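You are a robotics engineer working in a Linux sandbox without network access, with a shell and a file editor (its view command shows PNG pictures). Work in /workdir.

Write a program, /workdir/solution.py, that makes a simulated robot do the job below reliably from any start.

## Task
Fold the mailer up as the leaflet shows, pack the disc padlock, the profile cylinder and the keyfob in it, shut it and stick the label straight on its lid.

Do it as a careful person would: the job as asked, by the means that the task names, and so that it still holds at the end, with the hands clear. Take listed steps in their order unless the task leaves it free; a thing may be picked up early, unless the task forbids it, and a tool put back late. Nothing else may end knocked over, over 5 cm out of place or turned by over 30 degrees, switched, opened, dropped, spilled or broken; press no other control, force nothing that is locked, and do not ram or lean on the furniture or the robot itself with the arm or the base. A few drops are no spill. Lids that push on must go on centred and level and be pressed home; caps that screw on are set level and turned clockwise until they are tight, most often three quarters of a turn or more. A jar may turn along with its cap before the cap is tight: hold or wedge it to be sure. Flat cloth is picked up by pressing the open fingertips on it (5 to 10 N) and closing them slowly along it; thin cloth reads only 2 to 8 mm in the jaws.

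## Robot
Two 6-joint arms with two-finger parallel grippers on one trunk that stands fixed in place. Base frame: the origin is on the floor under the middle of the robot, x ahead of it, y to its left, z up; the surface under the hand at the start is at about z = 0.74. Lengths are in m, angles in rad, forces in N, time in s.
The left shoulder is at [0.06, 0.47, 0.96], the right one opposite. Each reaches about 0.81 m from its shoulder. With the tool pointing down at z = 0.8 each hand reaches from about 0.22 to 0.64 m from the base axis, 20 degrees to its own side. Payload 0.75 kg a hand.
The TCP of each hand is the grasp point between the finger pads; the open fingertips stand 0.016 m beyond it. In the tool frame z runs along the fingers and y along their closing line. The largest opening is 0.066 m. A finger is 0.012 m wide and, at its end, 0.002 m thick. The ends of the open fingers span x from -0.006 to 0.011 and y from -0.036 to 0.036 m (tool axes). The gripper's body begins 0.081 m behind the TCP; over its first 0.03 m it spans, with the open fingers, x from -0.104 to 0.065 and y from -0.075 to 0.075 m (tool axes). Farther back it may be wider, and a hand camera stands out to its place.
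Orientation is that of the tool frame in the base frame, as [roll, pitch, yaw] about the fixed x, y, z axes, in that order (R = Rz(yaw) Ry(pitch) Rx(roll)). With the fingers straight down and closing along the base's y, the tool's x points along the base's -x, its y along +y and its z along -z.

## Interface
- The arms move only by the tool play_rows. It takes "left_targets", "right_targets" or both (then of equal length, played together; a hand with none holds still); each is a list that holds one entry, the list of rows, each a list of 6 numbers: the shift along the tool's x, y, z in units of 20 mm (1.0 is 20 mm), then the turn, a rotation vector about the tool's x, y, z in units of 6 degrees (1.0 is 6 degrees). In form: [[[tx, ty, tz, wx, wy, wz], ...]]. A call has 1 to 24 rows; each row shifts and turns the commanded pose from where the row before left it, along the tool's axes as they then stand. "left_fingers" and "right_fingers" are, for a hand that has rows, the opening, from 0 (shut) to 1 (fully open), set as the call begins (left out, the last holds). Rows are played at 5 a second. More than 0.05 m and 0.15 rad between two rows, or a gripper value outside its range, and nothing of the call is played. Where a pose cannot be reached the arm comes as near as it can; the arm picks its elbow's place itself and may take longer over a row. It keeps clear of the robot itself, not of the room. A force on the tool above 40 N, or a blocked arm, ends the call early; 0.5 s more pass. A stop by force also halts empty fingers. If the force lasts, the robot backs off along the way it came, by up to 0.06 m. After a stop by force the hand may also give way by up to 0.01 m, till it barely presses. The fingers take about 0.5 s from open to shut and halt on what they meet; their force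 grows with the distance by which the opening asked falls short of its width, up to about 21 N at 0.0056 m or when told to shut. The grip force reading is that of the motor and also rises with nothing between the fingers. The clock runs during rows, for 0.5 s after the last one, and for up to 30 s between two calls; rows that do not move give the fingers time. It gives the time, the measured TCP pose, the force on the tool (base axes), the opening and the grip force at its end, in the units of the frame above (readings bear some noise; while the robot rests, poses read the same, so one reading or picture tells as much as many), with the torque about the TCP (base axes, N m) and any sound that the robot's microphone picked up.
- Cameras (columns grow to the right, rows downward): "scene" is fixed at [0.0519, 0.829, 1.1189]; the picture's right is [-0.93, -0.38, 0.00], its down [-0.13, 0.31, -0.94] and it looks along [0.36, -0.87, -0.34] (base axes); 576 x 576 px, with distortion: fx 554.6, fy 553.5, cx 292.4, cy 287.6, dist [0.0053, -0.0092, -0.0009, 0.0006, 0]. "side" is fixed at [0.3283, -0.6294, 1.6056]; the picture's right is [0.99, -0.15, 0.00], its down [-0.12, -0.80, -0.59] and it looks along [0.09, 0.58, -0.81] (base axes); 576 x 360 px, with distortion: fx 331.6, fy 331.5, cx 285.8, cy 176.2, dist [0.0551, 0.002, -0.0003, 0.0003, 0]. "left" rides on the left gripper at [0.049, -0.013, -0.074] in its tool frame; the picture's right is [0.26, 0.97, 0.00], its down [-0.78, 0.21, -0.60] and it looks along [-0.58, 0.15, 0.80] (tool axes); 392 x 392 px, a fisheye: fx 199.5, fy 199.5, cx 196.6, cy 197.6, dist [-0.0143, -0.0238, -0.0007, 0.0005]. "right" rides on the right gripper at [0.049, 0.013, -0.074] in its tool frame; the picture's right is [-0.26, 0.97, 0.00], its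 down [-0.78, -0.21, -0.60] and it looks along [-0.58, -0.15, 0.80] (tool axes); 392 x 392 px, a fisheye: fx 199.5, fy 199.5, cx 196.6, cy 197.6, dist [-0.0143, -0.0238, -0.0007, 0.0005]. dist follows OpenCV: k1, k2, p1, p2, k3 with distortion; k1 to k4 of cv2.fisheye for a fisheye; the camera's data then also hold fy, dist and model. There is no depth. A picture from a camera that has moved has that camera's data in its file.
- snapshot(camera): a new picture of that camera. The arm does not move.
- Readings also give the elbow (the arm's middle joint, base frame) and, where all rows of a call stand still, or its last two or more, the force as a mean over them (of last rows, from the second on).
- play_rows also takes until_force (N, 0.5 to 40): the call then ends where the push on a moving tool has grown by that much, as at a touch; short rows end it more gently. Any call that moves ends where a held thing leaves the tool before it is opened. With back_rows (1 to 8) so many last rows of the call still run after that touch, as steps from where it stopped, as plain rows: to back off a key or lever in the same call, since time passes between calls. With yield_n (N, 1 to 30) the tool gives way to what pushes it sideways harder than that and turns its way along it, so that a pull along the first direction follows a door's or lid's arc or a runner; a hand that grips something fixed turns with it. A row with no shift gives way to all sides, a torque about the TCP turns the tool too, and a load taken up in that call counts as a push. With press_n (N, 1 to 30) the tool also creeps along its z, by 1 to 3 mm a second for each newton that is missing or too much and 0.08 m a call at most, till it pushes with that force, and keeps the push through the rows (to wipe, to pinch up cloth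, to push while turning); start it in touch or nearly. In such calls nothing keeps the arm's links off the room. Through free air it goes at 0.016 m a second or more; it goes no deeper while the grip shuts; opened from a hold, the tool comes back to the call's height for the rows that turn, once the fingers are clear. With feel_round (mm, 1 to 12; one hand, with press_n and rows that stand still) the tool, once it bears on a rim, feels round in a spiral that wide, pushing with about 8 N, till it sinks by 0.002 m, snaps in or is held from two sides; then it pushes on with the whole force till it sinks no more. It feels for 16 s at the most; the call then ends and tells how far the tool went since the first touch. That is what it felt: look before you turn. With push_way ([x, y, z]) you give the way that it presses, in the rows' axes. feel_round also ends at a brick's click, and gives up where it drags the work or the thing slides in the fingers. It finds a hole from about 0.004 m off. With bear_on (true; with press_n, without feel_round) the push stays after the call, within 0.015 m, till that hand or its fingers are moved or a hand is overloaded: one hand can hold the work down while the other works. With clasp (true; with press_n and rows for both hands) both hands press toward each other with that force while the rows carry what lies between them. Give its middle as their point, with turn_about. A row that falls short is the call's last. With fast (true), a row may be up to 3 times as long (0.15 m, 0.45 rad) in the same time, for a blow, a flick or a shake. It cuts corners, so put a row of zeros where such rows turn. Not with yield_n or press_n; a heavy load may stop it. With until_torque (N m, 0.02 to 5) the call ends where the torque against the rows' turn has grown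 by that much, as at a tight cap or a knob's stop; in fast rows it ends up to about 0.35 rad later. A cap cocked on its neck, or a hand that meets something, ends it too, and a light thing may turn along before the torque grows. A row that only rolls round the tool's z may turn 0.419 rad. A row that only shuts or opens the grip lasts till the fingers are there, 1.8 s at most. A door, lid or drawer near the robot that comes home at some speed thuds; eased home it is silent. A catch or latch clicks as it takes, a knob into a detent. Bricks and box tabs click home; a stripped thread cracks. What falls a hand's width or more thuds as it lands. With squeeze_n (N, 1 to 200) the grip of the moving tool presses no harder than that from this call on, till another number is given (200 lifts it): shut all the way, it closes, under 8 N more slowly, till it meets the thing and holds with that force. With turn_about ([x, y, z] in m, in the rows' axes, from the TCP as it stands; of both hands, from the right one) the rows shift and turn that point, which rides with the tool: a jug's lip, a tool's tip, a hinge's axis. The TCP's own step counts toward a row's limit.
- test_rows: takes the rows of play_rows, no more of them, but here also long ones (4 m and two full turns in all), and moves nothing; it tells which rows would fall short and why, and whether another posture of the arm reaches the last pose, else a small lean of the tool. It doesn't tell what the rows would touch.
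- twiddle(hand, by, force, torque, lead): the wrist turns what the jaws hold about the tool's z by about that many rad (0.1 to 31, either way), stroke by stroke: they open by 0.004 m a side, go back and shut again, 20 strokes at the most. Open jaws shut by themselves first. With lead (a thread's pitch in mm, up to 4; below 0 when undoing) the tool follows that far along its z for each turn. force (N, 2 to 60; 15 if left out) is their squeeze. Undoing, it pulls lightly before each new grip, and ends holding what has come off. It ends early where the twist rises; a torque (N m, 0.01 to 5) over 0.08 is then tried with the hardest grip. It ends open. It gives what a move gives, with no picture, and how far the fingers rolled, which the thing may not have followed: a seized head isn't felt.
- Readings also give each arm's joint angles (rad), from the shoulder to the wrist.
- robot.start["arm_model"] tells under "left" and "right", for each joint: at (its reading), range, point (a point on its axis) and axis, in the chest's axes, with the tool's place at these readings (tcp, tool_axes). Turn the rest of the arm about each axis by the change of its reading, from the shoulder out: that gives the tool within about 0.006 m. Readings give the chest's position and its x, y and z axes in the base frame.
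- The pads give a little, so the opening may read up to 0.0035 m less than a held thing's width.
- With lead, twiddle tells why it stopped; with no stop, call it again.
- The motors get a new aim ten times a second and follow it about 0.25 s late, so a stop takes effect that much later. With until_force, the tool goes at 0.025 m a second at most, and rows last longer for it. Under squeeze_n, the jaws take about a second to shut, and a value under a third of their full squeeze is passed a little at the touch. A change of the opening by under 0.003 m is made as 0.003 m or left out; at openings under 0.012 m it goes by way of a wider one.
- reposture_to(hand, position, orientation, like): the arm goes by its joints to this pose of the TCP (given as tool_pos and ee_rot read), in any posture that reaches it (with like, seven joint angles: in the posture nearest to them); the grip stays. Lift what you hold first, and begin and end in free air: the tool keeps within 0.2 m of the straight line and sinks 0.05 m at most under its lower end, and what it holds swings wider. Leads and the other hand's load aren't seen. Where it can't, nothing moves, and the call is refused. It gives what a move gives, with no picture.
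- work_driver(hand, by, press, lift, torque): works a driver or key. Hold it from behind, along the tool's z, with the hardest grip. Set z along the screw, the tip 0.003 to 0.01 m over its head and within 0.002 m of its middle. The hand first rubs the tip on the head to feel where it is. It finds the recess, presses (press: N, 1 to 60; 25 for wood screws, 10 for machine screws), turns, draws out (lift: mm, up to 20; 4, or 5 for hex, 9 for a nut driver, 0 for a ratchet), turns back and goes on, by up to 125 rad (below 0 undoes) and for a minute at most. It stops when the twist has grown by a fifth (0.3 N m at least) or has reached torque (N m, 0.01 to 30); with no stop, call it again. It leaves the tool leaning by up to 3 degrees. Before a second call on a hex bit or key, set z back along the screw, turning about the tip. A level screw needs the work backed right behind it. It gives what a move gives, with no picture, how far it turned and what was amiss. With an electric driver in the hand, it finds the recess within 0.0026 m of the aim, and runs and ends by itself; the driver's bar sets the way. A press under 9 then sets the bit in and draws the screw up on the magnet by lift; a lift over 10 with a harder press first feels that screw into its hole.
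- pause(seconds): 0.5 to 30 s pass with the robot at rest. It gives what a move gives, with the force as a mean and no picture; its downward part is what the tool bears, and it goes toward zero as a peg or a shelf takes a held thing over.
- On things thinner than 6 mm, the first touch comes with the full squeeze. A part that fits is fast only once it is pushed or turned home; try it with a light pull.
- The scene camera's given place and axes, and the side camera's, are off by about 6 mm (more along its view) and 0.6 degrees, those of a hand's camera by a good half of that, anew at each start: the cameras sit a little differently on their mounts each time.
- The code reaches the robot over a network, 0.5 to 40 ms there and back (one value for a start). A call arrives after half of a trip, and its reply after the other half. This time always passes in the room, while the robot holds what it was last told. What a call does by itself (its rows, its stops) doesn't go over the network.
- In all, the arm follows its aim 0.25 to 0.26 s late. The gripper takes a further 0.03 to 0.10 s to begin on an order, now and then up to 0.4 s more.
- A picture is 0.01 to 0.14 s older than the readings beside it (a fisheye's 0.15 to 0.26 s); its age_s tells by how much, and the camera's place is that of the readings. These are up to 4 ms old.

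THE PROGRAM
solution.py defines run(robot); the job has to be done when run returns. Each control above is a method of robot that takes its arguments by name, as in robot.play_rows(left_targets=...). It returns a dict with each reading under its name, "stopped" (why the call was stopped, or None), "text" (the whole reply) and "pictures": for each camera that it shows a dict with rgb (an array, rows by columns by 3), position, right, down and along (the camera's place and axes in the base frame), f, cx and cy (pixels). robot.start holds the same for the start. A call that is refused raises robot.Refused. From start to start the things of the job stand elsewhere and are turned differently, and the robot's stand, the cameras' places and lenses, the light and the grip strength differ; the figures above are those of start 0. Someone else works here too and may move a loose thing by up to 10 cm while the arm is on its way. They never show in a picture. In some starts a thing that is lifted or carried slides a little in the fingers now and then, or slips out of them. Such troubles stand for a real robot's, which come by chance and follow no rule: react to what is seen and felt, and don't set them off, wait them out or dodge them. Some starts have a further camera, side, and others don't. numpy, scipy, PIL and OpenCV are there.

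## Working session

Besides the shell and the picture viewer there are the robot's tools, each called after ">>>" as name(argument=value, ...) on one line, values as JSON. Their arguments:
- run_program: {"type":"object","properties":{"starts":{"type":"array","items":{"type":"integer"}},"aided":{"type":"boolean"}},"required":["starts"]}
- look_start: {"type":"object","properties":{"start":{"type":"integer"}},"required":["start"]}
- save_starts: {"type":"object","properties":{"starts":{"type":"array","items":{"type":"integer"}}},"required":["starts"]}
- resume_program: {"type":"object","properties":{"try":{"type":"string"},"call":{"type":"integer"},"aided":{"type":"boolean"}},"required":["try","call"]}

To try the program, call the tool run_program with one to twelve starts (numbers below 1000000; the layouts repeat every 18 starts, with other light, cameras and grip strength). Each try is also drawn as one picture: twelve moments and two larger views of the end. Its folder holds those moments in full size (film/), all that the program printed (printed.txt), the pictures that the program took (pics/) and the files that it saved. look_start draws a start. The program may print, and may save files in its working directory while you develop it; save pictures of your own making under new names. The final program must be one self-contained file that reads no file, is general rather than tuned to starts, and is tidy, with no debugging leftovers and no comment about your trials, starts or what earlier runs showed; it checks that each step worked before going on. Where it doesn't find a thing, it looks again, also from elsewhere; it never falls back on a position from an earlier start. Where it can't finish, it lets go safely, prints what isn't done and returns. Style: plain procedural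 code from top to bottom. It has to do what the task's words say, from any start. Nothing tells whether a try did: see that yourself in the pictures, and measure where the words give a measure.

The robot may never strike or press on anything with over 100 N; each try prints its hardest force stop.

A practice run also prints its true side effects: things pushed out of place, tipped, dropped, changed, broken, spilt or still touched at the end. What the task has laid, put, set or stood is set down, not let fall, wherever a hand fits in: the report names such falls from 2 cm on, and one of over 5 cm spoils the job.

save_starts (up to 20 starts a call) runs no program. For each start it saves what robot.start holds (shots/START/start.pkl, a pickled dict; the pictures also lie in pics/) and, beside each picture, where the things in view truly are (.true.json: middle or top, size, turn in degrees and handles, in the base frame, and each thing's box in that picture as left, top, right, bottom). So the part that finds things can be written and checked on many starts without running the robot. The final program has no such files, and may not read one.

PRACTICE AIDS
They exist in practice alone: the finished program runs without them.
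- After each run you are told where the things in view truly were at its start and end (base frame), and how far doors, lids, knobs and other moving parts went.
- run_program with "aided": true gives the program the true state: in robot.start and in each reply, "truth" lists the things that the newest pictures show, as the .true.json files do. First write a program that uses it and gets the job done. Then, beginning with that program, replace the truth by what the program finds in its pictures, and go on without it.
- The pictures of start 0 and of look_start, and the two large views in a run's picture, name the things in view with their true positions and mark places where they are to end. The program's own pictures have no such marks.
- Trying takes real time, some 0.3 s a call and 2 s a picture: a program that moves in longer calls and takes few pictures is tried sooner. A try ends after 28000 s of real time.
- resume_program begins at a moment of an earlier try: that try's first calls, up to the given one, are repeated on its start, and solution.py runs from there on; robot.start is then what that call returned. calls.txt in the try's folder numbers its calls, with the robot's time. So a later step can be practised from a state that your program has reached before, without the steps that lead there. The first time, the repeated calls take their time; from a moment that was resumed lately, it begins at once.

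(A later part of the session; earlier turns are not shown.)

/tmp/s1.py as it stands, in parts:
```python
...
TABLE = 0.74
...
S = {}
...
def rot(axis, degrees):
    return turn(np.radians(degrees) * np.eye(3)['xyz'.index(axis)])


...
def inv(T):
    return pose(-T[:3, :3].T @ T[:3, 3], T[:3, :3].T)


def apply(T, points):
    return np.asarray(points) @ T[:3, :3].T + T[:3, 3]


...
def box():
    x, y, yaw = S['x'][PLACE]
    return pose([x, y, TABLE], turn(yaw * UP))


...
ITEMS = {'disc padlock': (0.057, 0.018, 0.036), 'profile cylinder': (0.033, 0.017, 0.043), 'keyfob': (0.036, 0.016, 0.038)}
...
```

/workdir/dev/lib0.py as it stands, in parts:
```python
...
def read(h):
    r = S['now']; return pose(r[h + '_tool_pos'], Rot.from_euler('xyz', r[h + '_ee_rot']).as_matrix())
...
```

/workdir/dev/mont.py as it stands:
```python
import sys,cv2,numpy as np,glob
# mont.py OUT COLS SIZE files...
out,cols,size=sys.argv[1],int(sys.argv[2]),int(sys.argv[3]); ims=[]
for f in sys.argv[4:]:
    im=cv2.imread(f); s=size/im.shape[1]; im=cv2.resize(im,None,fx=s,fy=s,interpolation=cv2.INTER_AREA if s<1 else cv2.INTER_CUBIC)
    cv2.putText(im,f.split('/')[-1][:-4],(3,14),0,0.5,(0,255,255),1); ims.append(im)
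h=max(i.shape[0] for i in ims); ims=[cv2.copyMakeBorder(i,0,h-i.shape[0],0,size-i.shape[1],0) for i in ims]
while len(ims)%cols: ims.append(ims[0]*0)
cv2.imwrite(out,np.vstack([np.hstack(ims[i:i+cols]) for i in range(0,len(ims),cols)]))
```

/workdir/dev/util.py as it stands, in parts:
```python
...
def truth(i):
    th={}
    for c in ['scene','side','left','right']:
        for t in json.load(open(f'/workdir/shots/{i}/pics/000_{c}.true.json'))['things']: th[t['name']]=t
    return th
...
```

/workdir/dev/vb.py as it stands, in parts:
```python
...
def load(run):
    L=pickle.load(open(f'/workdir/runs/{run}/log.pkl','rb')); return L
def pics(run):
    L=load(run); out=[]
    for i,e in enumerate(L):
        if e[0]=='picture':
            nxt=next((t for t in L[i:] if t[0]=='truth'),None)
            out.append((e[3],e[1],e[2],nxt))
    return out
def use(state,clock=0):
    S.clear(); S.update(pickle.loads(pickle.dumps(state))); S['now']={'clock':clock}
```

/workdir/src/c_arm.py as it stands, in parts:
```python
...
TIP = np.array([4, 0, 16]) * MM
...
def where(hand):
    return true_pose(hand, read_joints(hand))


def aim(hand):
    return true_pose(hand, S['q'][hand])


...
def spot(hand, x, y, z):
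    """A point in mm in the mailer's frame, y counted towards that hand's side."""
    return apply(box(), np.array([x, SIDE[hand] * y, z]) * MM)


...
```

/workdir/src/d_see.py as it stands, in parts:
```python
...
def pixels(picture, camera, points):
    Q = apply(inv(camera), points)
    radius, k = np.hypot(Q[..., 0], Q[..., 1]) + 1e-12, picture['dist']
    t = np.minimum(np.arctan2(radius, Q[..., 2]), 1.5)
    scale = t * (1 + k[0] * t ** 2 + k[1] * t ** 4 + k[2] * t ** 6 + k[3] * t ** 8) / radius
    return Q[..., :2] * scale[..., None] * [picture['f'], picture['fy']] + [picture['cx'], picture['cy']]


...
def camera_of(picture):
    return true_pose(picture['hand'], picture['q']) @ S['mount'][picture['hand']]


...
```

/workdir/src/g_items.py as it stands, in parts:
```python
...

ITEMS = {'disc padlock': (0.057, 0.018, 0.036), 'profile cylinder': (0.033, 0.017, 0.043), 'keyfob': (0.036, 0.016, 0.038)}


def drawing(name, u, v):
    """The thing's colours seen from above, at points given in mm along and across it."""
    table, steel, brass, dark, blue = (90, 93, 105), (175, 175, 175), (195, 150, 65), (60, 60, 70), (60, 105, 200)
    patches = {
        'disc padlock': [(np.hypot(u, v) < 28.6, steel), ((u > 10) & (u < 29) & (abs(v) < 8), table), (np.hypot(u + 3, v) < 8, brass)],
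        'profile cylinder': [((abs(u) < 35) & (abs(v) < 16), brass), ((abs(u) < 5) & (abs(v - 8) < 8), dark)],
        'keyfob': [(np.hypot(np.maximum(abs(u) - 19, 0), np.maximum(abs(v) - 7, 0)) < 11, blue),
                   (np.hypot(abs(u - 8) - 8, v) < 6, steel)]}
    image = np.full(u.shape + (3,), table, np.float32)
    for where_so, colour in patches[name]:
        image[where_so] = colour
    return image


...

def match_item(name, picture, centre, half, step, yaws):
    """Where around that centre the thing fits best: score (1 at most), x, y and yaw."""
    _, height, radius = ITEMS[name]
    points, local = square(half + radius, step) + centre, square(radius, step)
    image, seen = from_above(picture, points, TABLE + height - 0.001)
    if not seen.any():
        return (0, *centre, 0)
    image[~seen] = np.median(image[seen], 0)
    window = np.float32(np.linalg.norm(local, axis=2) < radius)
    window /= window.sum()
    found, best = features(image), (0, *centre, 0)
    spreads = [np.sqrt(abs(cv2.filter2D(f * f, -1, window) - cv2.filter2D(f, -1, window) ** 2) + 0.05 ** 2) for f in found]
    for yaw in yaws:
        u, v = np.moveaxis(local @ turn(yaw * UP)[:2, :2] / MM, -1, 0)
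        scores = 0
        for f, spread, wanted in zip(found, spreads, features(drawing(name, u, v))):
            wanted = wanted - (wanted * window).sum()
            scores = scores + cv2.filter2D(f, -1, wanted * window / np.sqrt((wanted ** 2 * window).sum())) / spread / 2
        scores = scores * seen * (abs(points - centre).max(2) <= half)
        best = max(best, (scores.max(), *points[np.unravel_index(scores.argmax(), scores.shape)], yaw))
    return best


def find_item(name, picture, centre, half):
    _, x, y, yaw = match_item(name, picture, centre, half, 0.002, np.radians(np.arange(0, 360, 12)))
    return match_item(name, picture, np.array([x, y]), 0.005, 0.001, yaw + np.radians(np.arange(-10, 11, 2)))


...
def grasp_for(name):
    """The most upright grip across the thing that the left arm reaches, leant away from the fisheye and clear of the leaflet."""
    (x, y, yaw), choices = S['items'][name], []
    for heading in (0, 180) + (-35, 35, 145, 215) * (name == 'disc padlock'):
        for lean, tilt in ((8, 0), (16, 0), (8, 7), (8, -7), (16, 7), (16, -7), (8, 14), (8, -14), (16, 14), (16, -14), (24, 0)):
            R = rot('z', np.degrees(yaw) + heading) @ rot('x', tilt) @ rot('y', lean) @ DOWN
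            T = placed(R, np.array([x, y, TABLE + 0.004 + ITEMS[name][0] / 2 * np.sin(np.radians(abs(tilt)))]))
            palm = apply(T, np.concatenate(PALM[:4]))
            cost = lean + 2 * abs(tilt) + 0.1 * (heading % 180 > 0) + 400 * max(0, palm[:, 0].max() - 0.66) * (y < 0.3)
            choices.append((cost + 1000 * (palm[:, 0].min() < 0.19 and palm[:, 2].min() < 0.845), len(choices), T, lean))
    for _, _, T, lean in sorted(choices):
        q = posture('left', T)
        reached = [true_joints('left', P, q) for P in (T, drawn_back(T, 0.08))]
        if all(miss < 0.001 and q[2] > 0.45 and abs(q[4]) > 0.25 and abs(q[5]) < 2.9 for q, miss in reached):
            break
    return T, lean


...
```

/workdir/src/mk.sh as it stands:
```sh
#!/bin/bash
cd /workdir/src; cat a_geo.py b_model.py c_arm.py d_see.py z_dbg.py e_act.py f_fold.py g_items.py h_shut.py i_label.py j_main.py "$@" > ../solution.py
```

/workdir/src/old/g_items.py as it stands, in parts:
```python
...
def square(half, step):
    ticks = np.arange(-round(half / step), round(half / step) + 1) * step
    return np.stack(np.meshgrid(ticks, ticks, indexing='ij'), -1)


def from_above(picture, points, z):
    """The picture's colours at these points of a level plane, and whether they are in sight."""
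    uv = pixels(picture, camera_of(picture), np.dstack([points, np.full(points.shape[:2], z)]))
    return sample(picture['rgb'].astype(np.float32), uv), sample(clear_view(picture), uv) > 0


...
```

```bash
cd /workdir; cut -c1-200 runs/058_start1/notes.txt; cat dev/vb.py; cat dev/lg.py; cat dev/util.py
```

```text
    0 == step 0 finding the blank
   18 share left 1.0 fit001 [ 0.321  0.009 -0.494]
   18 share left 1.0 fit002 [ 0.321  0.009 -0.486]
   18 share left 0.91 fit003 [ 0.322  0.009 -0.479]
   18 share left 0.99 fit004 [ 0.322  0.009 -0.48 ]
   33 share right 1.0 fit005 [ 0.32   0.005 -0.491]
   33 share right 0.95 fit006 [ 0.321  0.005 -0.489]
   33 share right 0.9 fit007 [ 0.321  0.006 -0.489]
   33 share right 1.0 fit008 [ 0.322  0.006 -0.488]
   33 == step 1 clearing room to fold
   52 survey {'disc padlock': array([0.719, 0.641, 0.171, 2.548]), 'profile cylinder': array([0.72 , 0.358, 0.352, 2.339]), 'keyfob': array([0.791, 0.598, 0.355, 4.782])}
   62 pick profile cylinder 0.67 [0.358 0.352 2.339] [0.36  0.353 2.304] 8
   89 pick disc padlock 0.75 [0.641 0.171 2.548] [0.641 0.17  2.548] 16
   92    ! 92.9 stopped in row 4 (left hand): the force on the tool passed its limit at 40 N (the readings are from after the stop); the commanded pose is now the measured one []
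  112 survey {'disc padlock': array([0.73 , 0.641, 0.171, 2.548])}
  120 pick disc padlock 0.76 [0.641 0.171 2.548] [0.641 0.17  2.513] 16
  145 survey {'disc padlock': array([0.737, 0.641, 0.171, 2.513])}
  153 pick disc padlock 0.76 [0.641 0.171 2.513] [0.641 0.17  2.548] 16
  156    ! 156.1 stopped in row 4 (left hand): the force on the tool passed its limit at 40 N (the readings are from after the stop); the commanded pose is now the measured one []
  175 survey {'disc padlock': array([0.714, 0.641, 0.171, 2.548])}
  182 pick disc padlock 0.76 [0.641 0.171 2.548] [0.641 0.17  2.548] 16
  185    ! 185.2 stopped in row 4 (left hand): the force on the tool passed its limit at 40 N (the readings are from after the stop); the commanded pose is now the measured one []
  204 survey {'disc padlock': array([0.722, 0.641, 0.17 , 2.548])}
  212 pick disc padlock 0.75 [0.641 0.17  2.548] [0.641 0.17  2.548] 16
  215    ! 215.5 stopped in row 4 (left hand): the force on the tool passed its limit at 40 N (the readings are from after the stop); the commanded pose is now the measured one []
  235 survey {'disc padlock': array([0.744, 0.64 , 0.172, 2.548])}
  240 end
"""offline vision bench helpers"""
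import pickle, sys, os, numpy as np, cv2
G={}; exec(compile(open('/workdir/solution.py').read(),'solution.py','exec'),G); S=G['S']
globals().update({k:v for k,v in G.items() if not k.startswith('__')})
def load(run):
    L=pickle.load(open(f'/workdir/runs/{run}/log.pkl','rb')); return L
def pics(run):
    L=load(run); out=[]
    for i,e in enumerate(L):
        if e[0]=='picture':
            nxt=next((t for t in L[i:] if t[0]=='truth'),None)
            out.append((e[3],e[1],e[2],nxt))
    return out
def use(state,clock=0):
    S.clear(); S.update(pickle.loads(pickle.dumps(state))); S['now']={'clock':clock}
"""lg.py RUN_startN t0 t1 : the hands' places in the mailer's frame"""
import sys,pickle,numpy as np,glob
G={}; d=sorted(glob.glob(f'/workdir/runs/{sys.argv[1]}*'),key=len)[0]; exec(open(d+'/solution.py').read(),G); S=G['S']
G['trace']=lambda *a:None; G['note']=lambda *a:print(*a)
L=pickle.load(open(d+'/log.pkl','rb')); t0,t1=float(sys.argv[2]),float(sys.argv[3])
S.update(next((e[2] for e in L if e[0]=="picture"),None) or pickle.load(open(glob.glob(d+'/ck_*')[0],'rb'))[1]); last={}
for e in L:
    if e[0]=='picture' and e[3]<t1:
        S.update(e[2])
        if e[3]>t0-60: G['fit_mailer'](e[1],(25,15,8,5,3,2))
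        if e[3]>t0: print('place',S['x'][G['PLACE']].round(4))
    if e[0]=='move' and t0<=e[1]['clock']<=t1:
        S['now']=e[1]; S['q']=e[2]
        for h in G['HANDS']:
            if h not in last or abs(last[h]-np.r_[e[2][h],G['width'](h)/10]).max()>1e-4: G['show'](h)
            last[h]=np.r_[e[2][h],G['width'](h)/10]
    if e[0]=='truth' and t0<=e[3]<=t1: print(e[3],e[2].get('centre'),e[2].get('yaw'),G['brief'](e[1]))
import numpy as np, cv2, json, pickle
from scipy.spatial.transform import Rotation as Rot
def load(path):
    c=json.load(open(path+'.json'))
    for k in ('position','right','down','along','dist'): c[k]=np.array(c[k],float)
    c['rgb']=cv2.imread(path+'.png')[:,:,::-1].copy()
    return c
def camR(c):
    R=np.stack([c['right'],c['down'],c['along']],1)
    u,_,v=np.linalg.svd(R); return u@v
def proj_cam(c,Q):
    x,y,z=Q[...,0],Q[...,1],Q[...,2]; d=c['dist']
    if c['model']=='fisheye':
        r=np.hypot(x,y)+1e-12; t=np.arctan2(r,z); t=np.minimum(t,1.5); t2=t*t
        td=t*(1+t2*(d[0]+t2*(d[1]+t2*(d[2]+t2*d[3]))))
        a,b=td*x/r,td*y/r
    else:
        z=np.maximum(z,1e-3); x=x/z; y=y/z; r2=np.minimum(x*x+y*y,3); k=1+r2*(d[0]+r2*(d[1]+r2*d[4]))
        a=x*k+2*d[2]*x*y+d[3]*(r2+2*x*x); b=y*k+d[2]*(r2+2*y*y)+2*d[3]*x*y
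    return np.stack([c['f']*a+c['cx'],c['fy']*b+c['cy']],-1)
def proj(c,P,R=None,p=None):
    R=camR(c) if R is None else R; p=c['position'] if p is None else p
    return proj_cam(c,(np.asarray(P)-p)@R)
def truth(i):
    th={}
    for c in ['scene','side','left','right']:
        for t in json.load(open(f'/workdir/shots/{i}/pics/000_{c}.true.json'))['things']: th[t['name']]=t
    return th
def Rz(a): return Rot.from_euler('z',a).as_matrix()
def true_box(th):
    m=th['mailer']; c=np.array(m['centre']); angs=[]
    for n,t in th.items():
        if 'moves' in t and ('wall top' in n or 'inner' in n or 'outer' in n):
            d=np.array(t['centre'])-c; s=1 if 'left' in n else -1
            angs.append(np.arctan2(s*d[1],s*d[0])-np.pi/2)
    return np.array([c[0],c[1],0.7415]),np.mean(angs)
```

```bash
cd /workdir/dev; cat > pk.py <<'E'
from vb import *
import util, sys
run=sys.argv[1]; k=int(run.split('start')[1])%18; th=util.truth(k)
ims=[]
for t,p,st,_ in pics(run):
    if float(sys.argv[2])<t<float(sys.argv[3]) and p['hand']=='left':
        use(st); cam=camera_of(p)
        im=cv2.resize(p['rgb'][:,:,::-1],None,fx=2,fy=2,interpolation=cv2.INTER_CUBIC)
        for n in ITEMS:
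            c=np.array(th[n]['centre']); 
            if n[0]=='d': o=np.array([[np.cos(a)*.0286,np.sin(a)*.0286,0.009] for a in np.linspace(0,6.28,40)])
            else:
                sz=np.array(th[n]['size']); o=np.array([[x,y,0.5] for x,y in ((-.5,-.5),(.5,-.5),(.5,.5),(-.5,.5))])*sz@rot('z',th[n]['yaw']).T
            for u in pixels(p,cam,c+o): cv2.circle(im,(int(u[0]*2+1),int(u[1]*2+1)),1,(0,0,255),-1)
        print(t,cam[:3,3].round(3),p['q'].round(2)); ims.append(im[100:600,140:640])
print({n:(th[n]['centre'],th[n]['size'],th[n]['yaw']) for n in ITEMS}, S['x'][:9])
while len(ims)%3: ims.append(ims[0]*0)
cv2.imwrite('../v/a.png',np.vstack([np.hstack(ims[i:i+3]) for i in range(0,len(ims),3)]))
E
python3 pk.py 058_start1 34 100
```

```text
39.5 [0.291 0.329 1.1  ] [ 0.43 -0.18  1.87  0.04  1.4   0.44]
46.0 [0.471 0.249 1.09 ] [ 0.44  0.43  1.07 -0.03  1.43  0.45]
52.1 [0.471 0.449 1.091] [0.01 0.25 1.35 0.04 1.31 0.02]
62.8 [0.381 0.344 0.9  ] [0.3  0.09 2.36 0.17 0.51 2.55]
89.8 [0.641 0.18  0.902] [ 0.53  1.    0.76 -0.12  1.08 -2.53]
{'disc padlock': ([0.646, 0.17, 0.749], [0.056, 0.058, 0.018], 54.0), 'profile cylinder': ([0.367, 0.352, 0.748], [0.07, 0.033, 0.017], 133.0), 'keyfob': ([0.605, 0.354, 0.748], [0.06, 0.036, 0.016], -87.0)} [ 0.0115  0.004   0.0042 -0.0446  0.051  -0.0023  0.0037 -0.0013  0.0003]
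```

View /workdir/v/a.png

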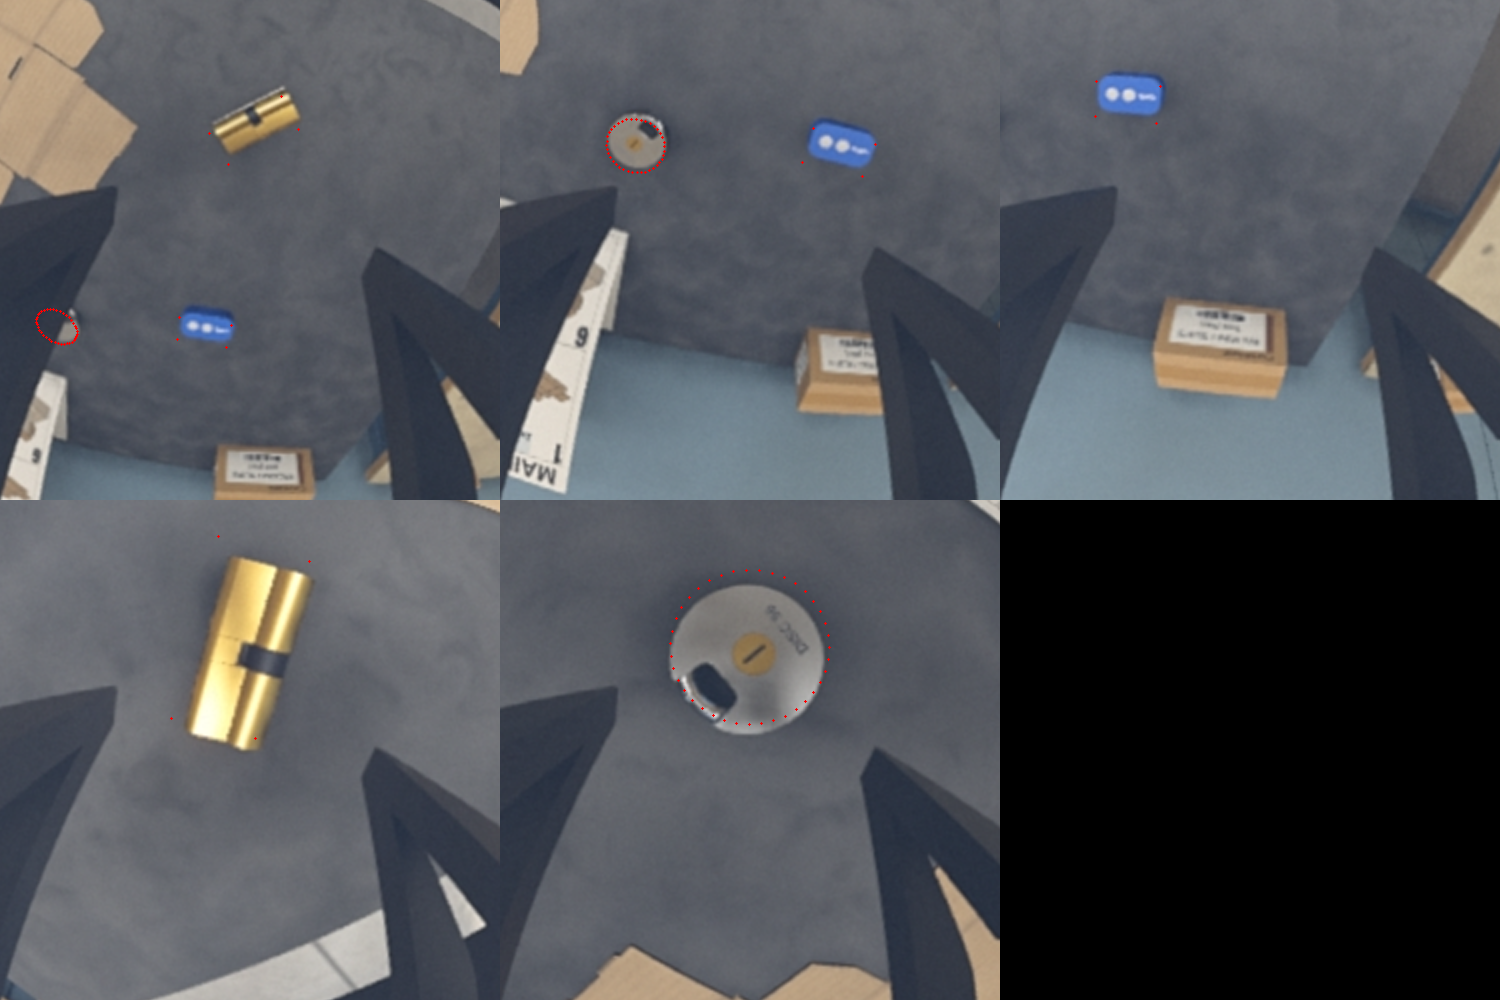

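```bash
cd /workdir/dev; cat > /tmp/l.py <<'E'
import sys; sys.path.insert(0,'/workdir/dev')
from vb import *
L=load('058_start1')
use([e for e in L if e[0]=='picture'][14][2])
for e in L:
    if e[0]=='move' and (88<e[1]['clock']<98 or 119<e[1]['clock']<130):
        S['now']=e[1]; S['q']=e[2]; T=where('left')
        print(e[1]['clock'], apply(T,TIP).round(4), apply(aim('left'),TIP).round(4), e[1]['left_ft_force'], e[1]['left_moment'], e[1]['left_gripper_width'], T[:3,1].round(2), T[:3,2].round(2))
E
python3 /tmp/l.py; ls ../runs/058_start1/film; python3 mont.py ../v/a.png 2 576 ../runs/058_start1/film/0[3-6]*
```

```text
88.7 [0.6166 0.1714 0.8154] [0.6011 0.1819 0.9452] [2.0, -0.3, 2.4] [0.04, 0.21, 0.03] 0.0386 [ 0.02 -1.   -0.01] [ 0.26  0.01 -0.96]
89.8 [0.624  0.169  0.8066] [0.6231 0.1707 0.8065] [-10.4, 5.0, 1.0] [-0.07, 0.08, 0.01] 0.0655 [ 0.02 -1.    0.  ] [ 0.28  0.   -0.96]
91.0 [0.6356 0.1693 0.7687] [0.6341 0.1699 0.768 ] [-15.6, 9.1, 2.2] [-0.08, -0.17, 0.0] 0.0655 [ 0.02 -1.    0.  ] [ 0.28  0.01 -0.96]
92.9 [0.6471 0.1662 0.7645] [0.641 0.17  0.744] [9.9, -5.9, -0.2] [0.05, 0.26, 0.04] 0.0655 [ 0.02 -1.    0.02] [ 0.31 -0.01 -0.95]
94.0 [0.6488 0.1653 0.7715] [0.6471 0.1662 0.7645] [-6.3, 4.4, 1.2] [-0.06, 0.05, 0.03] 0.0655 [ 0.02 -1.    0.02] [ 0.31 -0.01 -0.95]
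95.1 [0.6221 0.168  0.8367] [0.6189 0.1696 0.8209] [17.7, -10.5, -2.4] [-0.09, -0.02, -0.01] 0.0655 [ 0.02 -1.    0.01] [ 0.3  -0.01 -0.95]
96.2 [0.6004 0.1819 0.925 ] [0.6189 0.1696 0.8209] [-2.0, 0.5, -4.2] [-0.03, -0.21, -0.01] 0.0655 [ 0.03 -1.   -0.02] [ 0.24  0.03 -0.97]
97.3 [0.5544 0.2095 1.0576] [0.6004 0.1819 0.925 ] [1.1, 0.4, -3.9] [-0.08, -0.16, -0.03] 0.0655 [ 0.05 -1.   -0.02] [ 0.24  0.03 -0.97]
120.1 [0.6226 0.17   0.8064] [0.6231 0.1707 0.8065] [-13.7, 7.3, 1.8] [0.04, 0.24, 0.02] 0.0655 [ 0.01 -1.    0.  ] [ 0.28  0.   -0.96]
121.3 [0.6347 0.1712 0.7676] [0.6341 0.1701 0.768 ] [-14.2, 8.3, 1.6] [0.11, 0.06, 0.0] 0.0655 [-0.01 -1.    0.  ] [ 0.28 -0.01 -0.96]
122.7 [0.6456 0.167  0.7597] [0.641 0.17  0.744] [-28.5, 18.0, 8.4] [-0.06, -0.15, -0.03] 0.0655 [-0.02 -1.    0.01] [ 0.3  -0.02 -0.95]
124.6 [0.646  0.167  0.7579] [0.641 0.17  0.744] [-6.6, 3.1, 9.4] [0.15, 0.25, 0.03] 0.0 [-0.02 -1.    0.01] [ 0.3  -0.02 -0.95]
126.1 [0.6468 0.1667 0.7604] [0.641 0.17  0.744] [-9.2, 4.9, 6.6] [0.08, 0.17, 0.03] 0.0655 [-0.02 -1.    0.02] [ 0.3  -0.02 -0.95]
127.2 [0.6184 0.17   0.8207] [0.6189 0.1704 0.8209] [15.4, -9.7, -3.4] [-0.2, -0.18, -0.04] 0.0655 [-0.02 -1.    0.  ] [ 0.28 -0.01 -0.96]
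128.3 [0.5998 0.1824 0.9214] [0.6189 0.1704 0.8209] [2.9, -1.6, -4.6] [-0.02, -0.18, 0.01] 0.0655 [-0.01 -1.   -0.03] [ 0.23  0.03 -0.97]
129.4 [0.5543 0.2098 1.0578] [0.5998 0.1824 0.9214] [0.3, 1.0, -3.0] [-0.05, -0.16, -0.02] 0.0655 [ 0.01 -1.   -0.02] [ 0.24  0.02 -0.97]
00_0s.png
01_19s.png
02_37s.png
03_56s.png
04_73s.png
05_93s.png
06_106s.png
07_125s.png
08_150s.png
09_177s.png
10_209s.png
11_240s.png
```

View /workdir/v/a.png

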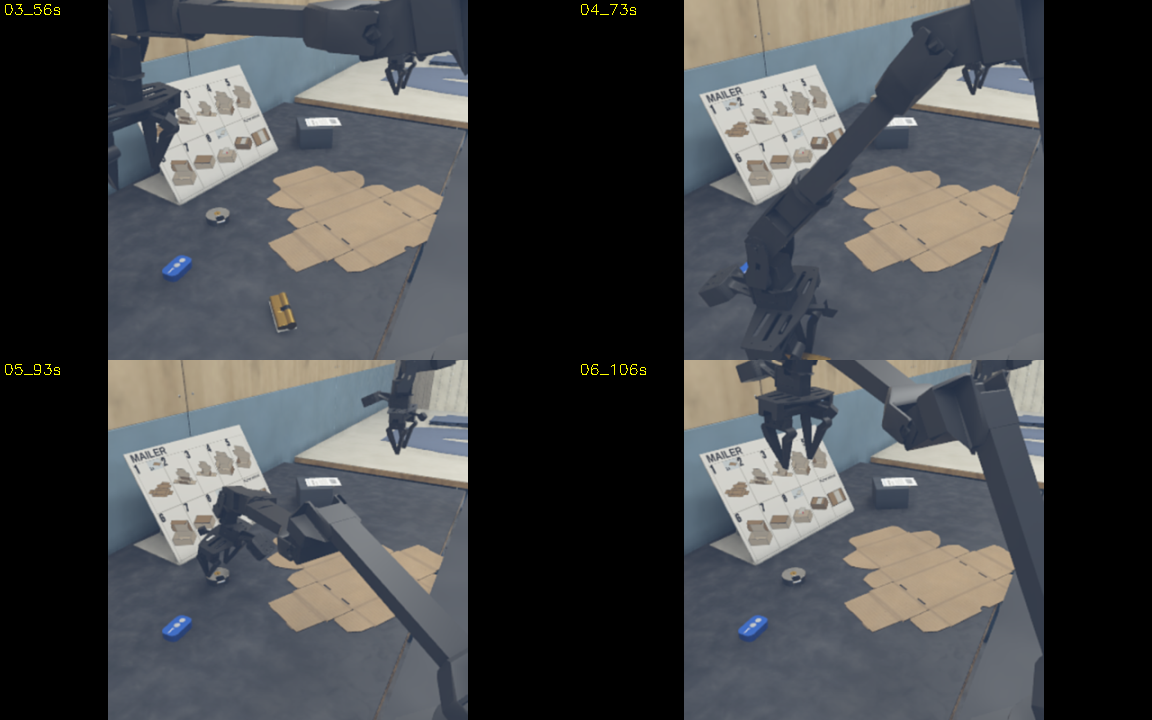

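```bash
cd /workdir/dev; grep -H "pick disc" ../runs/*/notes.txt | cut -c8-150; python3 - <<'E'
import util
for k in range(18):
    t=util.truth(k)['disc padlock']; print(k,t['centre'],t['yaw'],{a:b for a,b in t.items() if a not in('centre','yaw','name','box')} if k==0 else '')
E
cat > /tmp/l.py <<'E'
import sys,glob,os; sys.path.insert(0,'/workdir/dev')
from vb import *
import util
for d in sorted(glob.glob('/workdir/runs/0[4-7]*')):
    if not os.path.exists(d+'/log.pkl'): continue
    L=load(os.path.basename(d)); last=0
    for e in L:
        if e[0]=='move':
            r=e[1]; on=0.05<r['left_gripper_width']<0.064 and r['left_finger_force']>8
            if on and not last: print(os.path.basename(d),r['clock'],r['left_gripper_width'],r['left_tool_pos'],np.degrees(r['left_ee_rot']).round(), util.truth(int(d.split('start')[1])%18)['disc padlock']['yaw'])
            last=on
E
python3 /tmp/l.py
```

```text
/058_start1/notes.txt:   89 pick disc padlock 0.75 [0.641 0.171 2.548] [0.641 0.17  2.548] 16
/058_start1/notes.txt:  120 pick disc padlock 0.76 [0.641 0.171 2.548] [0.641 0.17  2.513] 16
/058_start1/notes.txt:  153 pick disc padlock 0.76 [0.641 0.171 2.513] [0.641 0.17  2.548] 16
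/058_start1/notes.txt:  182 pick disc padlock 0.76 [0.641 0.171 2.548] [0.641 0.17  2.548] 16
/058_start1/notes.txt:  212 pick disc padlock 0.75 [0.641 0.17  2.548] [0.641 0.17  2.548] 16
/058_start15/notes.txt:   87 pick disc padlock 0.82 [0.502 0.296 2.129] [0.504 0.296 2.164] 8
/058_start15/notes.txt:  984 pick disc padlock 0.82 [0.52 0.44 0.  ] [0.519 0.44  0.   ] 8
/058_start3/notes.txt:   62 pick disc padlock 0.8 [0.441 0.437 2.339] [0.443 0.438 2.304] 8
/070_start3/notes.txt: 1083 pick disc padlock 0.72 [0.46 0.48 0.  ] [0.458 0.481 0.   ] 8
0 [0.339, 0.295, 0.749] 136.0 {'size': [0.056, 0.058, 0.018], 'tilt': 0, 'foot_top_z': [0.74, 0.758]}
1 [0.646, 0.17, 0.749] 54.0 
2 [0.585, 0.332, 0.749] 41.0 
3 [0.439, 0.44, 0.749] 42.0 
4 [0.397, 0.33, 0.749] 36.0 
5 [0.541, 0.305, 0.749] 28.0 
6 [0.369, 0.318, 0.749] -1.0 
7 [0.281, 0.342, 0.749] 102.0 
8 [0.332, 0.377, 0.749] 69.0 
9 [0.36, 0.399, 0.749] 43.0 
10 [0.463, 0.391, 0.749] -151.0 
11 [0.408, 0.386, 0.749] 44.0 
12 [0.687, 0.405, 0.749] -6.0 
13 [0.247, 0.347, 0.749] 103.0 
14 [0.534, 0.313, 0.749] -169.0 
15 [0.505, 0.297, 0.749] 32.0 
16 [0.32, 0.392, 0.749] -54.0 
17 [0.458, 0.31, 0.749] -139.0 
052_start5 826.6 0.0555 [0.54, 0.3085, 0.758] [180.  -8. -60.] 28.0
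058_start15 91.7 0.0554 [0.5022, 0.2966, 0.7577] [-177.   -8.  -57.] 32.0
058_start15 988.9 0.0554 [0.5266, 0.4397, 0.7568] [178.  -6. 180.] 32.0
058_start3 66.2 0.0554 [0.4354, 0.4426, 0.7581] [180.  -7. -50.] 42.0
070_start3 1087.2 0.0554 [0.4603, 0.4828, 0.7586] [-180.   -9.  178.] 42.0
```

```bash
cd /workdir/src; python3 - <<'E'
s=open('g_items.py').read()
s=s.replace('''def drawing(name, u, v):
    """The thing's colours seen from above, at points given in mm along and across it."""
    table, steel, brass, dark, blue = (90, 93, 105), (175, 175, 175), (195, 150, 65), (60, 60, 70), (60, 105, 200)
''','''def drawing(name, u, v, ground):
    """The thing's colours seen from above, at points given in mm along and across it."""
    steel, brass, dark, blue = (175, 175, 175), (195, 150, 65), (60, 60, 70), (60, 105, 200)
''').replace("(abs(v) < 8), table)","(abs(v) < 8), ground)").replace("(3,), table, np","(3,), ground, np")
s=s.replace("def match_item(name, picture, centre, half, step, yaws):","def match_item(name, picture, centre, half, ground, step, yaws):").replace("drawing(name, u, v)))","drawing(name, u, v, ground)))")
s=s.replace('''def find_item(name, picture, centre, half):
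    _, x, y, yaw = match_item(name, picture, centre, half, 0.002, np.radians(np.arange(0, 360, 12)))
    return match_item(name, picture, np.array([x, y]), 0.005, 0.001,''','''def find_item(name, picture, centre, half, ground=ON_TABLE):
    _, x, y, yaw = match_item(name, picture, centre, half, ground, 0.002, np.radians(np.arange(0, 360, 12)))
    return match_item(name, picture, np.array([x, y]), 0.005, ground, 0.001,''')
s=s.replace("0.016, 0.038)}\n","0.016, 0.038)}\nON_TABLE, ON_CARD = (90, 93, 105), (160, 130, 105)\n")
open('g_items.py','w').write(s)
E
./mk.sh; cd ../dev; cat > /tmp/l.py <<'E'
import sys,glob,os; sys.path.insert(0,'/workdir/dev')
from vb import *
ims=[]
for run in ('070_start3','058_start15'):
    ts=[(int(l.split()[0]),' '.join(l.split()[2:]).split(' 0.')[0]) for l in open(f'/workdir/runs/{run}/notes.txt') if ' packed ' in l]
    for t,p,st,_ in pics(run):
        for t0,n in ts:
            if 0<=t-t0<1:
                use(st); c=spot('left',4,{'p':-57,'k':56,'d':0}[n[0]],0)[:2]
                for g in (ON_TABLE,ON_CARD,(150,120,90),(140,120,105)):
                    r=find_item(n,p,c,0.04,g); print(run,n,g,round(float(r[0]),2),(apply(inv(box()),[*r[1:3],TABLE])*1000).round())
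                ims.append(cv2.resize(from_above(p,square(0.1,0.001)+spot('left',0,0,0)[:2],TABLE+0.018)[0][::-1,::-1,::-1],(400,400)))
cv2.imwrite('../v/a.png',np.vstack([np.hstack(ims[i:i+3]) for i in range(0,len(ims),3)]))
E
python3 /tmp/l.py
```

```text
070_start3 profile cylinder (90, 93, 105) 0.28 [-12. -73.   0.]
070_start3 profile cylinder (160, 130, 105) 0.35 [  2. -73.   0.]
070_start3 profile cylinder (150, 120, 90) 0.35 [  2. -73.   0.]
070_start3 profile cylinder (140, 120, 105) 0.34 [  2. -73.   0.]
070_start3 keyfob (90, 93, 105) 0.83 [ 3. 57.  0.]
070_start3 keyfob (160, 130, 105) 0.85 [ 3. 56.  0.]
070_start3 keyfob (150, 120, 90) 0.85 [ 3. 56.  0.]
070_start3 keyfob (140, 120, 105) 0.84 [ 3. 56.  0.]
070_start3 disc padlock (90, 93, 105) 0.57 [ 3. -1.  0.]
070_start3 disc padlock (160, 130, 105) 0.81 [ 3. -1.  0.]
070_start3 disc padlock (150, 120, 90) 0.82 [ 3. -1.  0.]
070_start3 disc padlock (140, 120, 105) 0.8 [ 3. -1.  0.]
058_start15 profile cylinder (90, 93, 105) 0.68 [  2. -55.   0.]
058_start15 profile cylinder (160, 130, 105) 0.67 [  2. -55.   0.]
058_start15 profile cylinder (150, 120, 90) 0.67 [  2. -55.   0.]
058_start15 profile cylinder (140, 120, 105) 0.68 [  2. -55.   0.]
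058_start15 keyfob (90, 93, 105) 0.83 [-0. 57.  0.]
058_start15 keyfob (160, 130, 105) 0.84 [-0. 57.  0.]
058_start15 keyfob (150, 120, 90) 0.84 [-0. 57.  0.]
058_start15 keyfob (140, 120, 105) 0.84 [-0. 57.  0.]
058_start15 disc padlock (90, 93, 105) 0.63 [ 4. -1.  0.]
058_start15 disc padlock (160, 130, 105) 0.71 [ 4. -1.  0.]
058_start15 disc padlock (150, 120, 90) 0.7 [ 4. -1.  0.]
058_start15 disc padlock (140, 120, 105) 0.73 [ 4. -1.  0.][ WARN:0@2.756] global loadsave.cpp:1063 imwrite_ Unsupported depth image for selected encoder is fallbacked to CV_8U.
```

View /workdir/v/a.png

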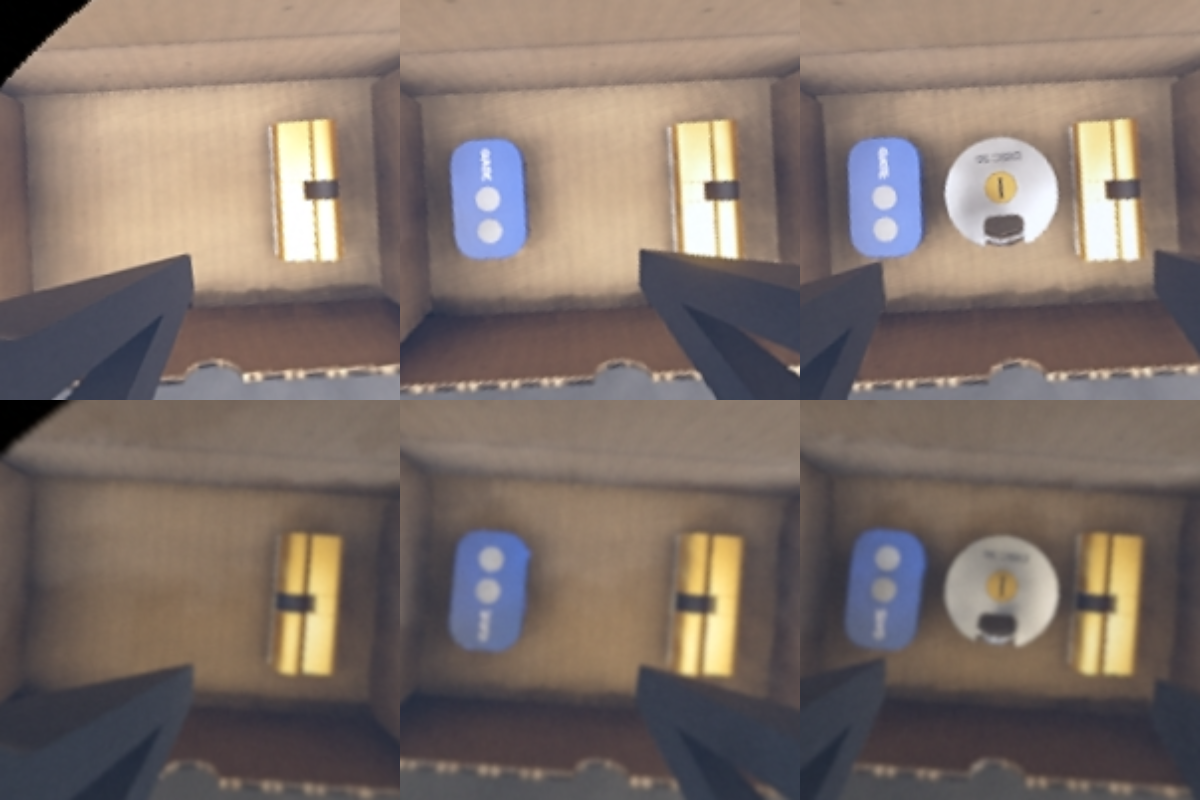

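```bash
cd /workdir/src; python3 - <<'E'
s=open('g_items.py').read()
s=s.replace('''def find_item(name, picture, centre, half, ground=ON_TABLE):
    _, x, y, yaw = match_item(name, picture, centre, half, ground, 0.002, np.radians(np.arange(0, 360, 12)))
''','''def find_item(name, picture, centre, half):
    yaws = np.radians(np.arange(0, 360, 12))
    (_, x, y, yaw), ground = max((match_item(name, picture, centre, half, ground, 0.002, yaws), ground) for ground in GROUNDS)
''')
s=s.replace("ON_TABLE, ON_CARD = (90, 93, 105), (160, 130, 105)\n","GROUNDS = ((90, 93, 105), (160, 130, 105))\n")
s=s.replace('''    image[~seen] = np.median(image[seen], 0)
''','''    image[~seen] = np.median(image[seen], 0)
    if name == 'profile cylinder':
        glare = np.clip((image[..., 1] - 215) / 25, 0, 1)
        image[..., 2] = np.minimum(image[..., 2], 255 - 165 * glare)
''')
s=s.replace("for heading in (0, 180) + (-35, 35, 145, 215) * (name == 'disc padlock'):","for heading in (0, 180) + (90, 270) * (name == 'disc padlock'):")
s=s.replace("0.1 * (heading % 180 > 0)","10 * (heading % 180 > 0)")
open('g_items.py','w').write(s)
E
./mk.sh; cd ../dev; cat > /tmp/l.py <<'E'
import sys,glob,os; sys.path.insert(0,'/workdir/dev')
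from vb import *
import util
for run in ('070_start3','058_start15'):
    ts=[(int(l.split()[0]),' '.join(l.split()[2:]).split(' 0.')[0]) for l in open(f'/workdir/runs/{run}/notes.txt') if ' packed ' in l]
    for t,p,st,_ in pics(run):
        for t0,n in ts:
            if 0<=t-t0<1:
                use(st); c=spot('left',4,{'p':-57,'k':56,'d':0}[n[0]],0)[:2]
                print(run,n,[round(float(find_item(m,p,c,0.04)[0]),2) for m in ITEMS])
for run in ('058_start1','058_start3','058_start15'):
    th=util.truth(int(run.split('start')[1]))
    for t,p,st,_ in [e for e in pics(run) if e[0]>35][:3]:
        use(st); out=[]
        for n in ITEMS:
            r=find_item(n,p,np.array([0.48,0.3]),0.34); out.append('%.2f (%d)'%(r[0],1000*np.linalg.norm(np.array(r[1:3])-th[n]['centre'][:2])))
        print(run,t,out)
E
time python3 /tmp/l.py
```

```text
070_start3 profile cylinder [0.3, 0.76, 0.34]
070_start3 keyfob [0.28, 0.28, 0.85]
070_start3 disc padlock [0.81, 0.28, 0.37]
058_start15 profile cylinder [0.32, 0.68, 0.31]
058_start15 keyfob [0.29, 0.29, 0.84]
058_start15 disc padlock [0.71, 0.4, 0.32]
058_start1 39.5 ['0.36 (191)', '0.72 (9)', '0.62 (8)']
058_start1 46.0 ['0.72 (5)', '0.54 (496)', '0.78 (8)']
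058_start1 52.1 ['0.67 (4)', '0.47 (537)', '0.79 (7)']
058_start3 39.6 ['0.73 (3)', '0.71 (3)', '0.52 (3)']
058_start3 46.3 ['0.65 (2)', '0.71 (2)', '0.84 (3)']
058_start3 52.4 ['0.66 (4)', '0.74 (4)', '0.72 (5)']
058_start15 39.8 ['0.66 (5)', '0.72 (2)', '0.51 (7)']
058_start15 46.4 ['0.78 (3)', '0.48 (498)', '0.73 (3)']
058_start15 52.5 ['0.74 (2)', '0.51 (623)', '0.67 (3)']
real	0m33.632s
user	0m33.604s
sys	0m0.092s
```

```bash
cd /workdir/src; seq 0 17 | xargs -P2 -I{} sh -c 'python3 fake.py {} 2 > /tmp/dry{}.txt 2>&1'; for k in $(seq 0 17); do echo "-- $k"; grep -v "^==\|^time\|^calls" /tmp/dry$k.txt | cut -c1-170; done
```

```text
-- 0
-- 1
   54.0 NEAR LIMIT/JUMP left [199. 297.  11.] [ 0.54  1.16  0.66  2.9  -1.03 -0.03] [-0.    0.02 -0.03  0.   -0.   -0.  ]
   57.9 UNREACHABLE left [-218.  455.   37.] 0.0172 [-0.15  0.36  2.1  -3.05 -0.9   3.02]
   65.7 UNREACHABLE left [-221.  446.   31.] 0.0116 [-0.14  0.4   2.08 -3.05 -0.94  3.03]
   68.9 NEAR LIMIT/JUMP left [-223.  437.    5.] [-0.15  0.46  2.11 -3.05 -0.85  3.04] [0. 0. 0. 0. 0. 0.]
-- 2
-- 3
-- 4
-- 5
   51.8 NEAR LIMIT/JUMP left [357. 149.  28.] [0.18 1.16 0.58 0.28 1.35 1.73] [ 0.01  0.04 -0.01  0.   -0.04  0.  ]
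-- 6
-- 7
-- 8
-- 9
-- 10
-- 11
-- 12
   54.6 NEAR LIMIT/JUMP left [403.  39.   8.] [ 0.38  1.17  0.65  0.04  0.96 -2.52] [ 0.    0.03 -0.03 -0.    0.01  0.  ]
-- 13
-- 14
-- 15
-- 16
-- 17
   49.7 NEAR LIMIT/JUMP left [222. 281.   4.] [0.4  1.16 0.64 0.09 1.23 2.48] [ 0.    0.02 -0.01  0.   -0.01  0.  ]
```

```bash
cd /workdir/src; sed -i 's/and abs(q\[4\]) > 0.25 and abs(q\[5\]) < 2.9 for/and q[4] > 0.25 and abs(q[5]) < 2.8 for/' g_items.py; ./mk.sh; seq 0 17 | xargs -P2 -I{} sh -c 'python3 fake.py {} 2 > /tmp/dry{}.txt 2>&1'; for k in $(seq 0 17); do grep -v "^==\|^time\|^calls" /tmp/dry$k.txt | cut -c1-170 | sed "s/^/$k /"; done
```

```text
1    52.0 UNREACHABLE left [123. 309. 113.] 0.035 [0.38 1.22 0.13 0.17 1.96 1.36]
1    63.1 UNREACHABLE left [145. 301. 119.] 0.0466 [0.39 1.04 0.43 0.18 1.73 1.36]
1    83.4 UNREACHABLE left [123. 309. 113.] 0.035 [0.38 1.22 0.13 0.17 1.96 1.36]
1    101.0 UNREACHABLE left [123. 307. 111.] 0.0341 [0.38 1.22 0.13 0.18 1.95 1.38]
1    122.5 UNREACHABLE left [135. 296. 107.] 0.0511 [0.4  1.07 0.43 0.18 1.7  1.36]
1 Stopped at clearing room to fold: it did not work. Not done: clearing room to fold, squaring the blank up, raising the back wall, sliding the blank forward, folding the l
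5    51.8 NEAR LIMIT/JUMP left [357. 149.  28.] [0.18 1.16 0.58 0.28 1.35 1.73] [ 0.01  0.04 -0.01  0.   -0.04  0.  ]
12    49.3 NEAR LIMIT/JUMP left [403.  39.   8.] [ 0.38  1.17  0.65  0.04  0.96 -2.52] [ 0.    0.03 -0.03 -0.    0.01  0.  ]
17    49.7 NEAR LIMIT/JUMP left [222. 281.   4.] [0.4  1.16 0.64 0.09 1.23 2.48] [ 0.    0.02 -0.01  0.   -0.01  0.  ]
```

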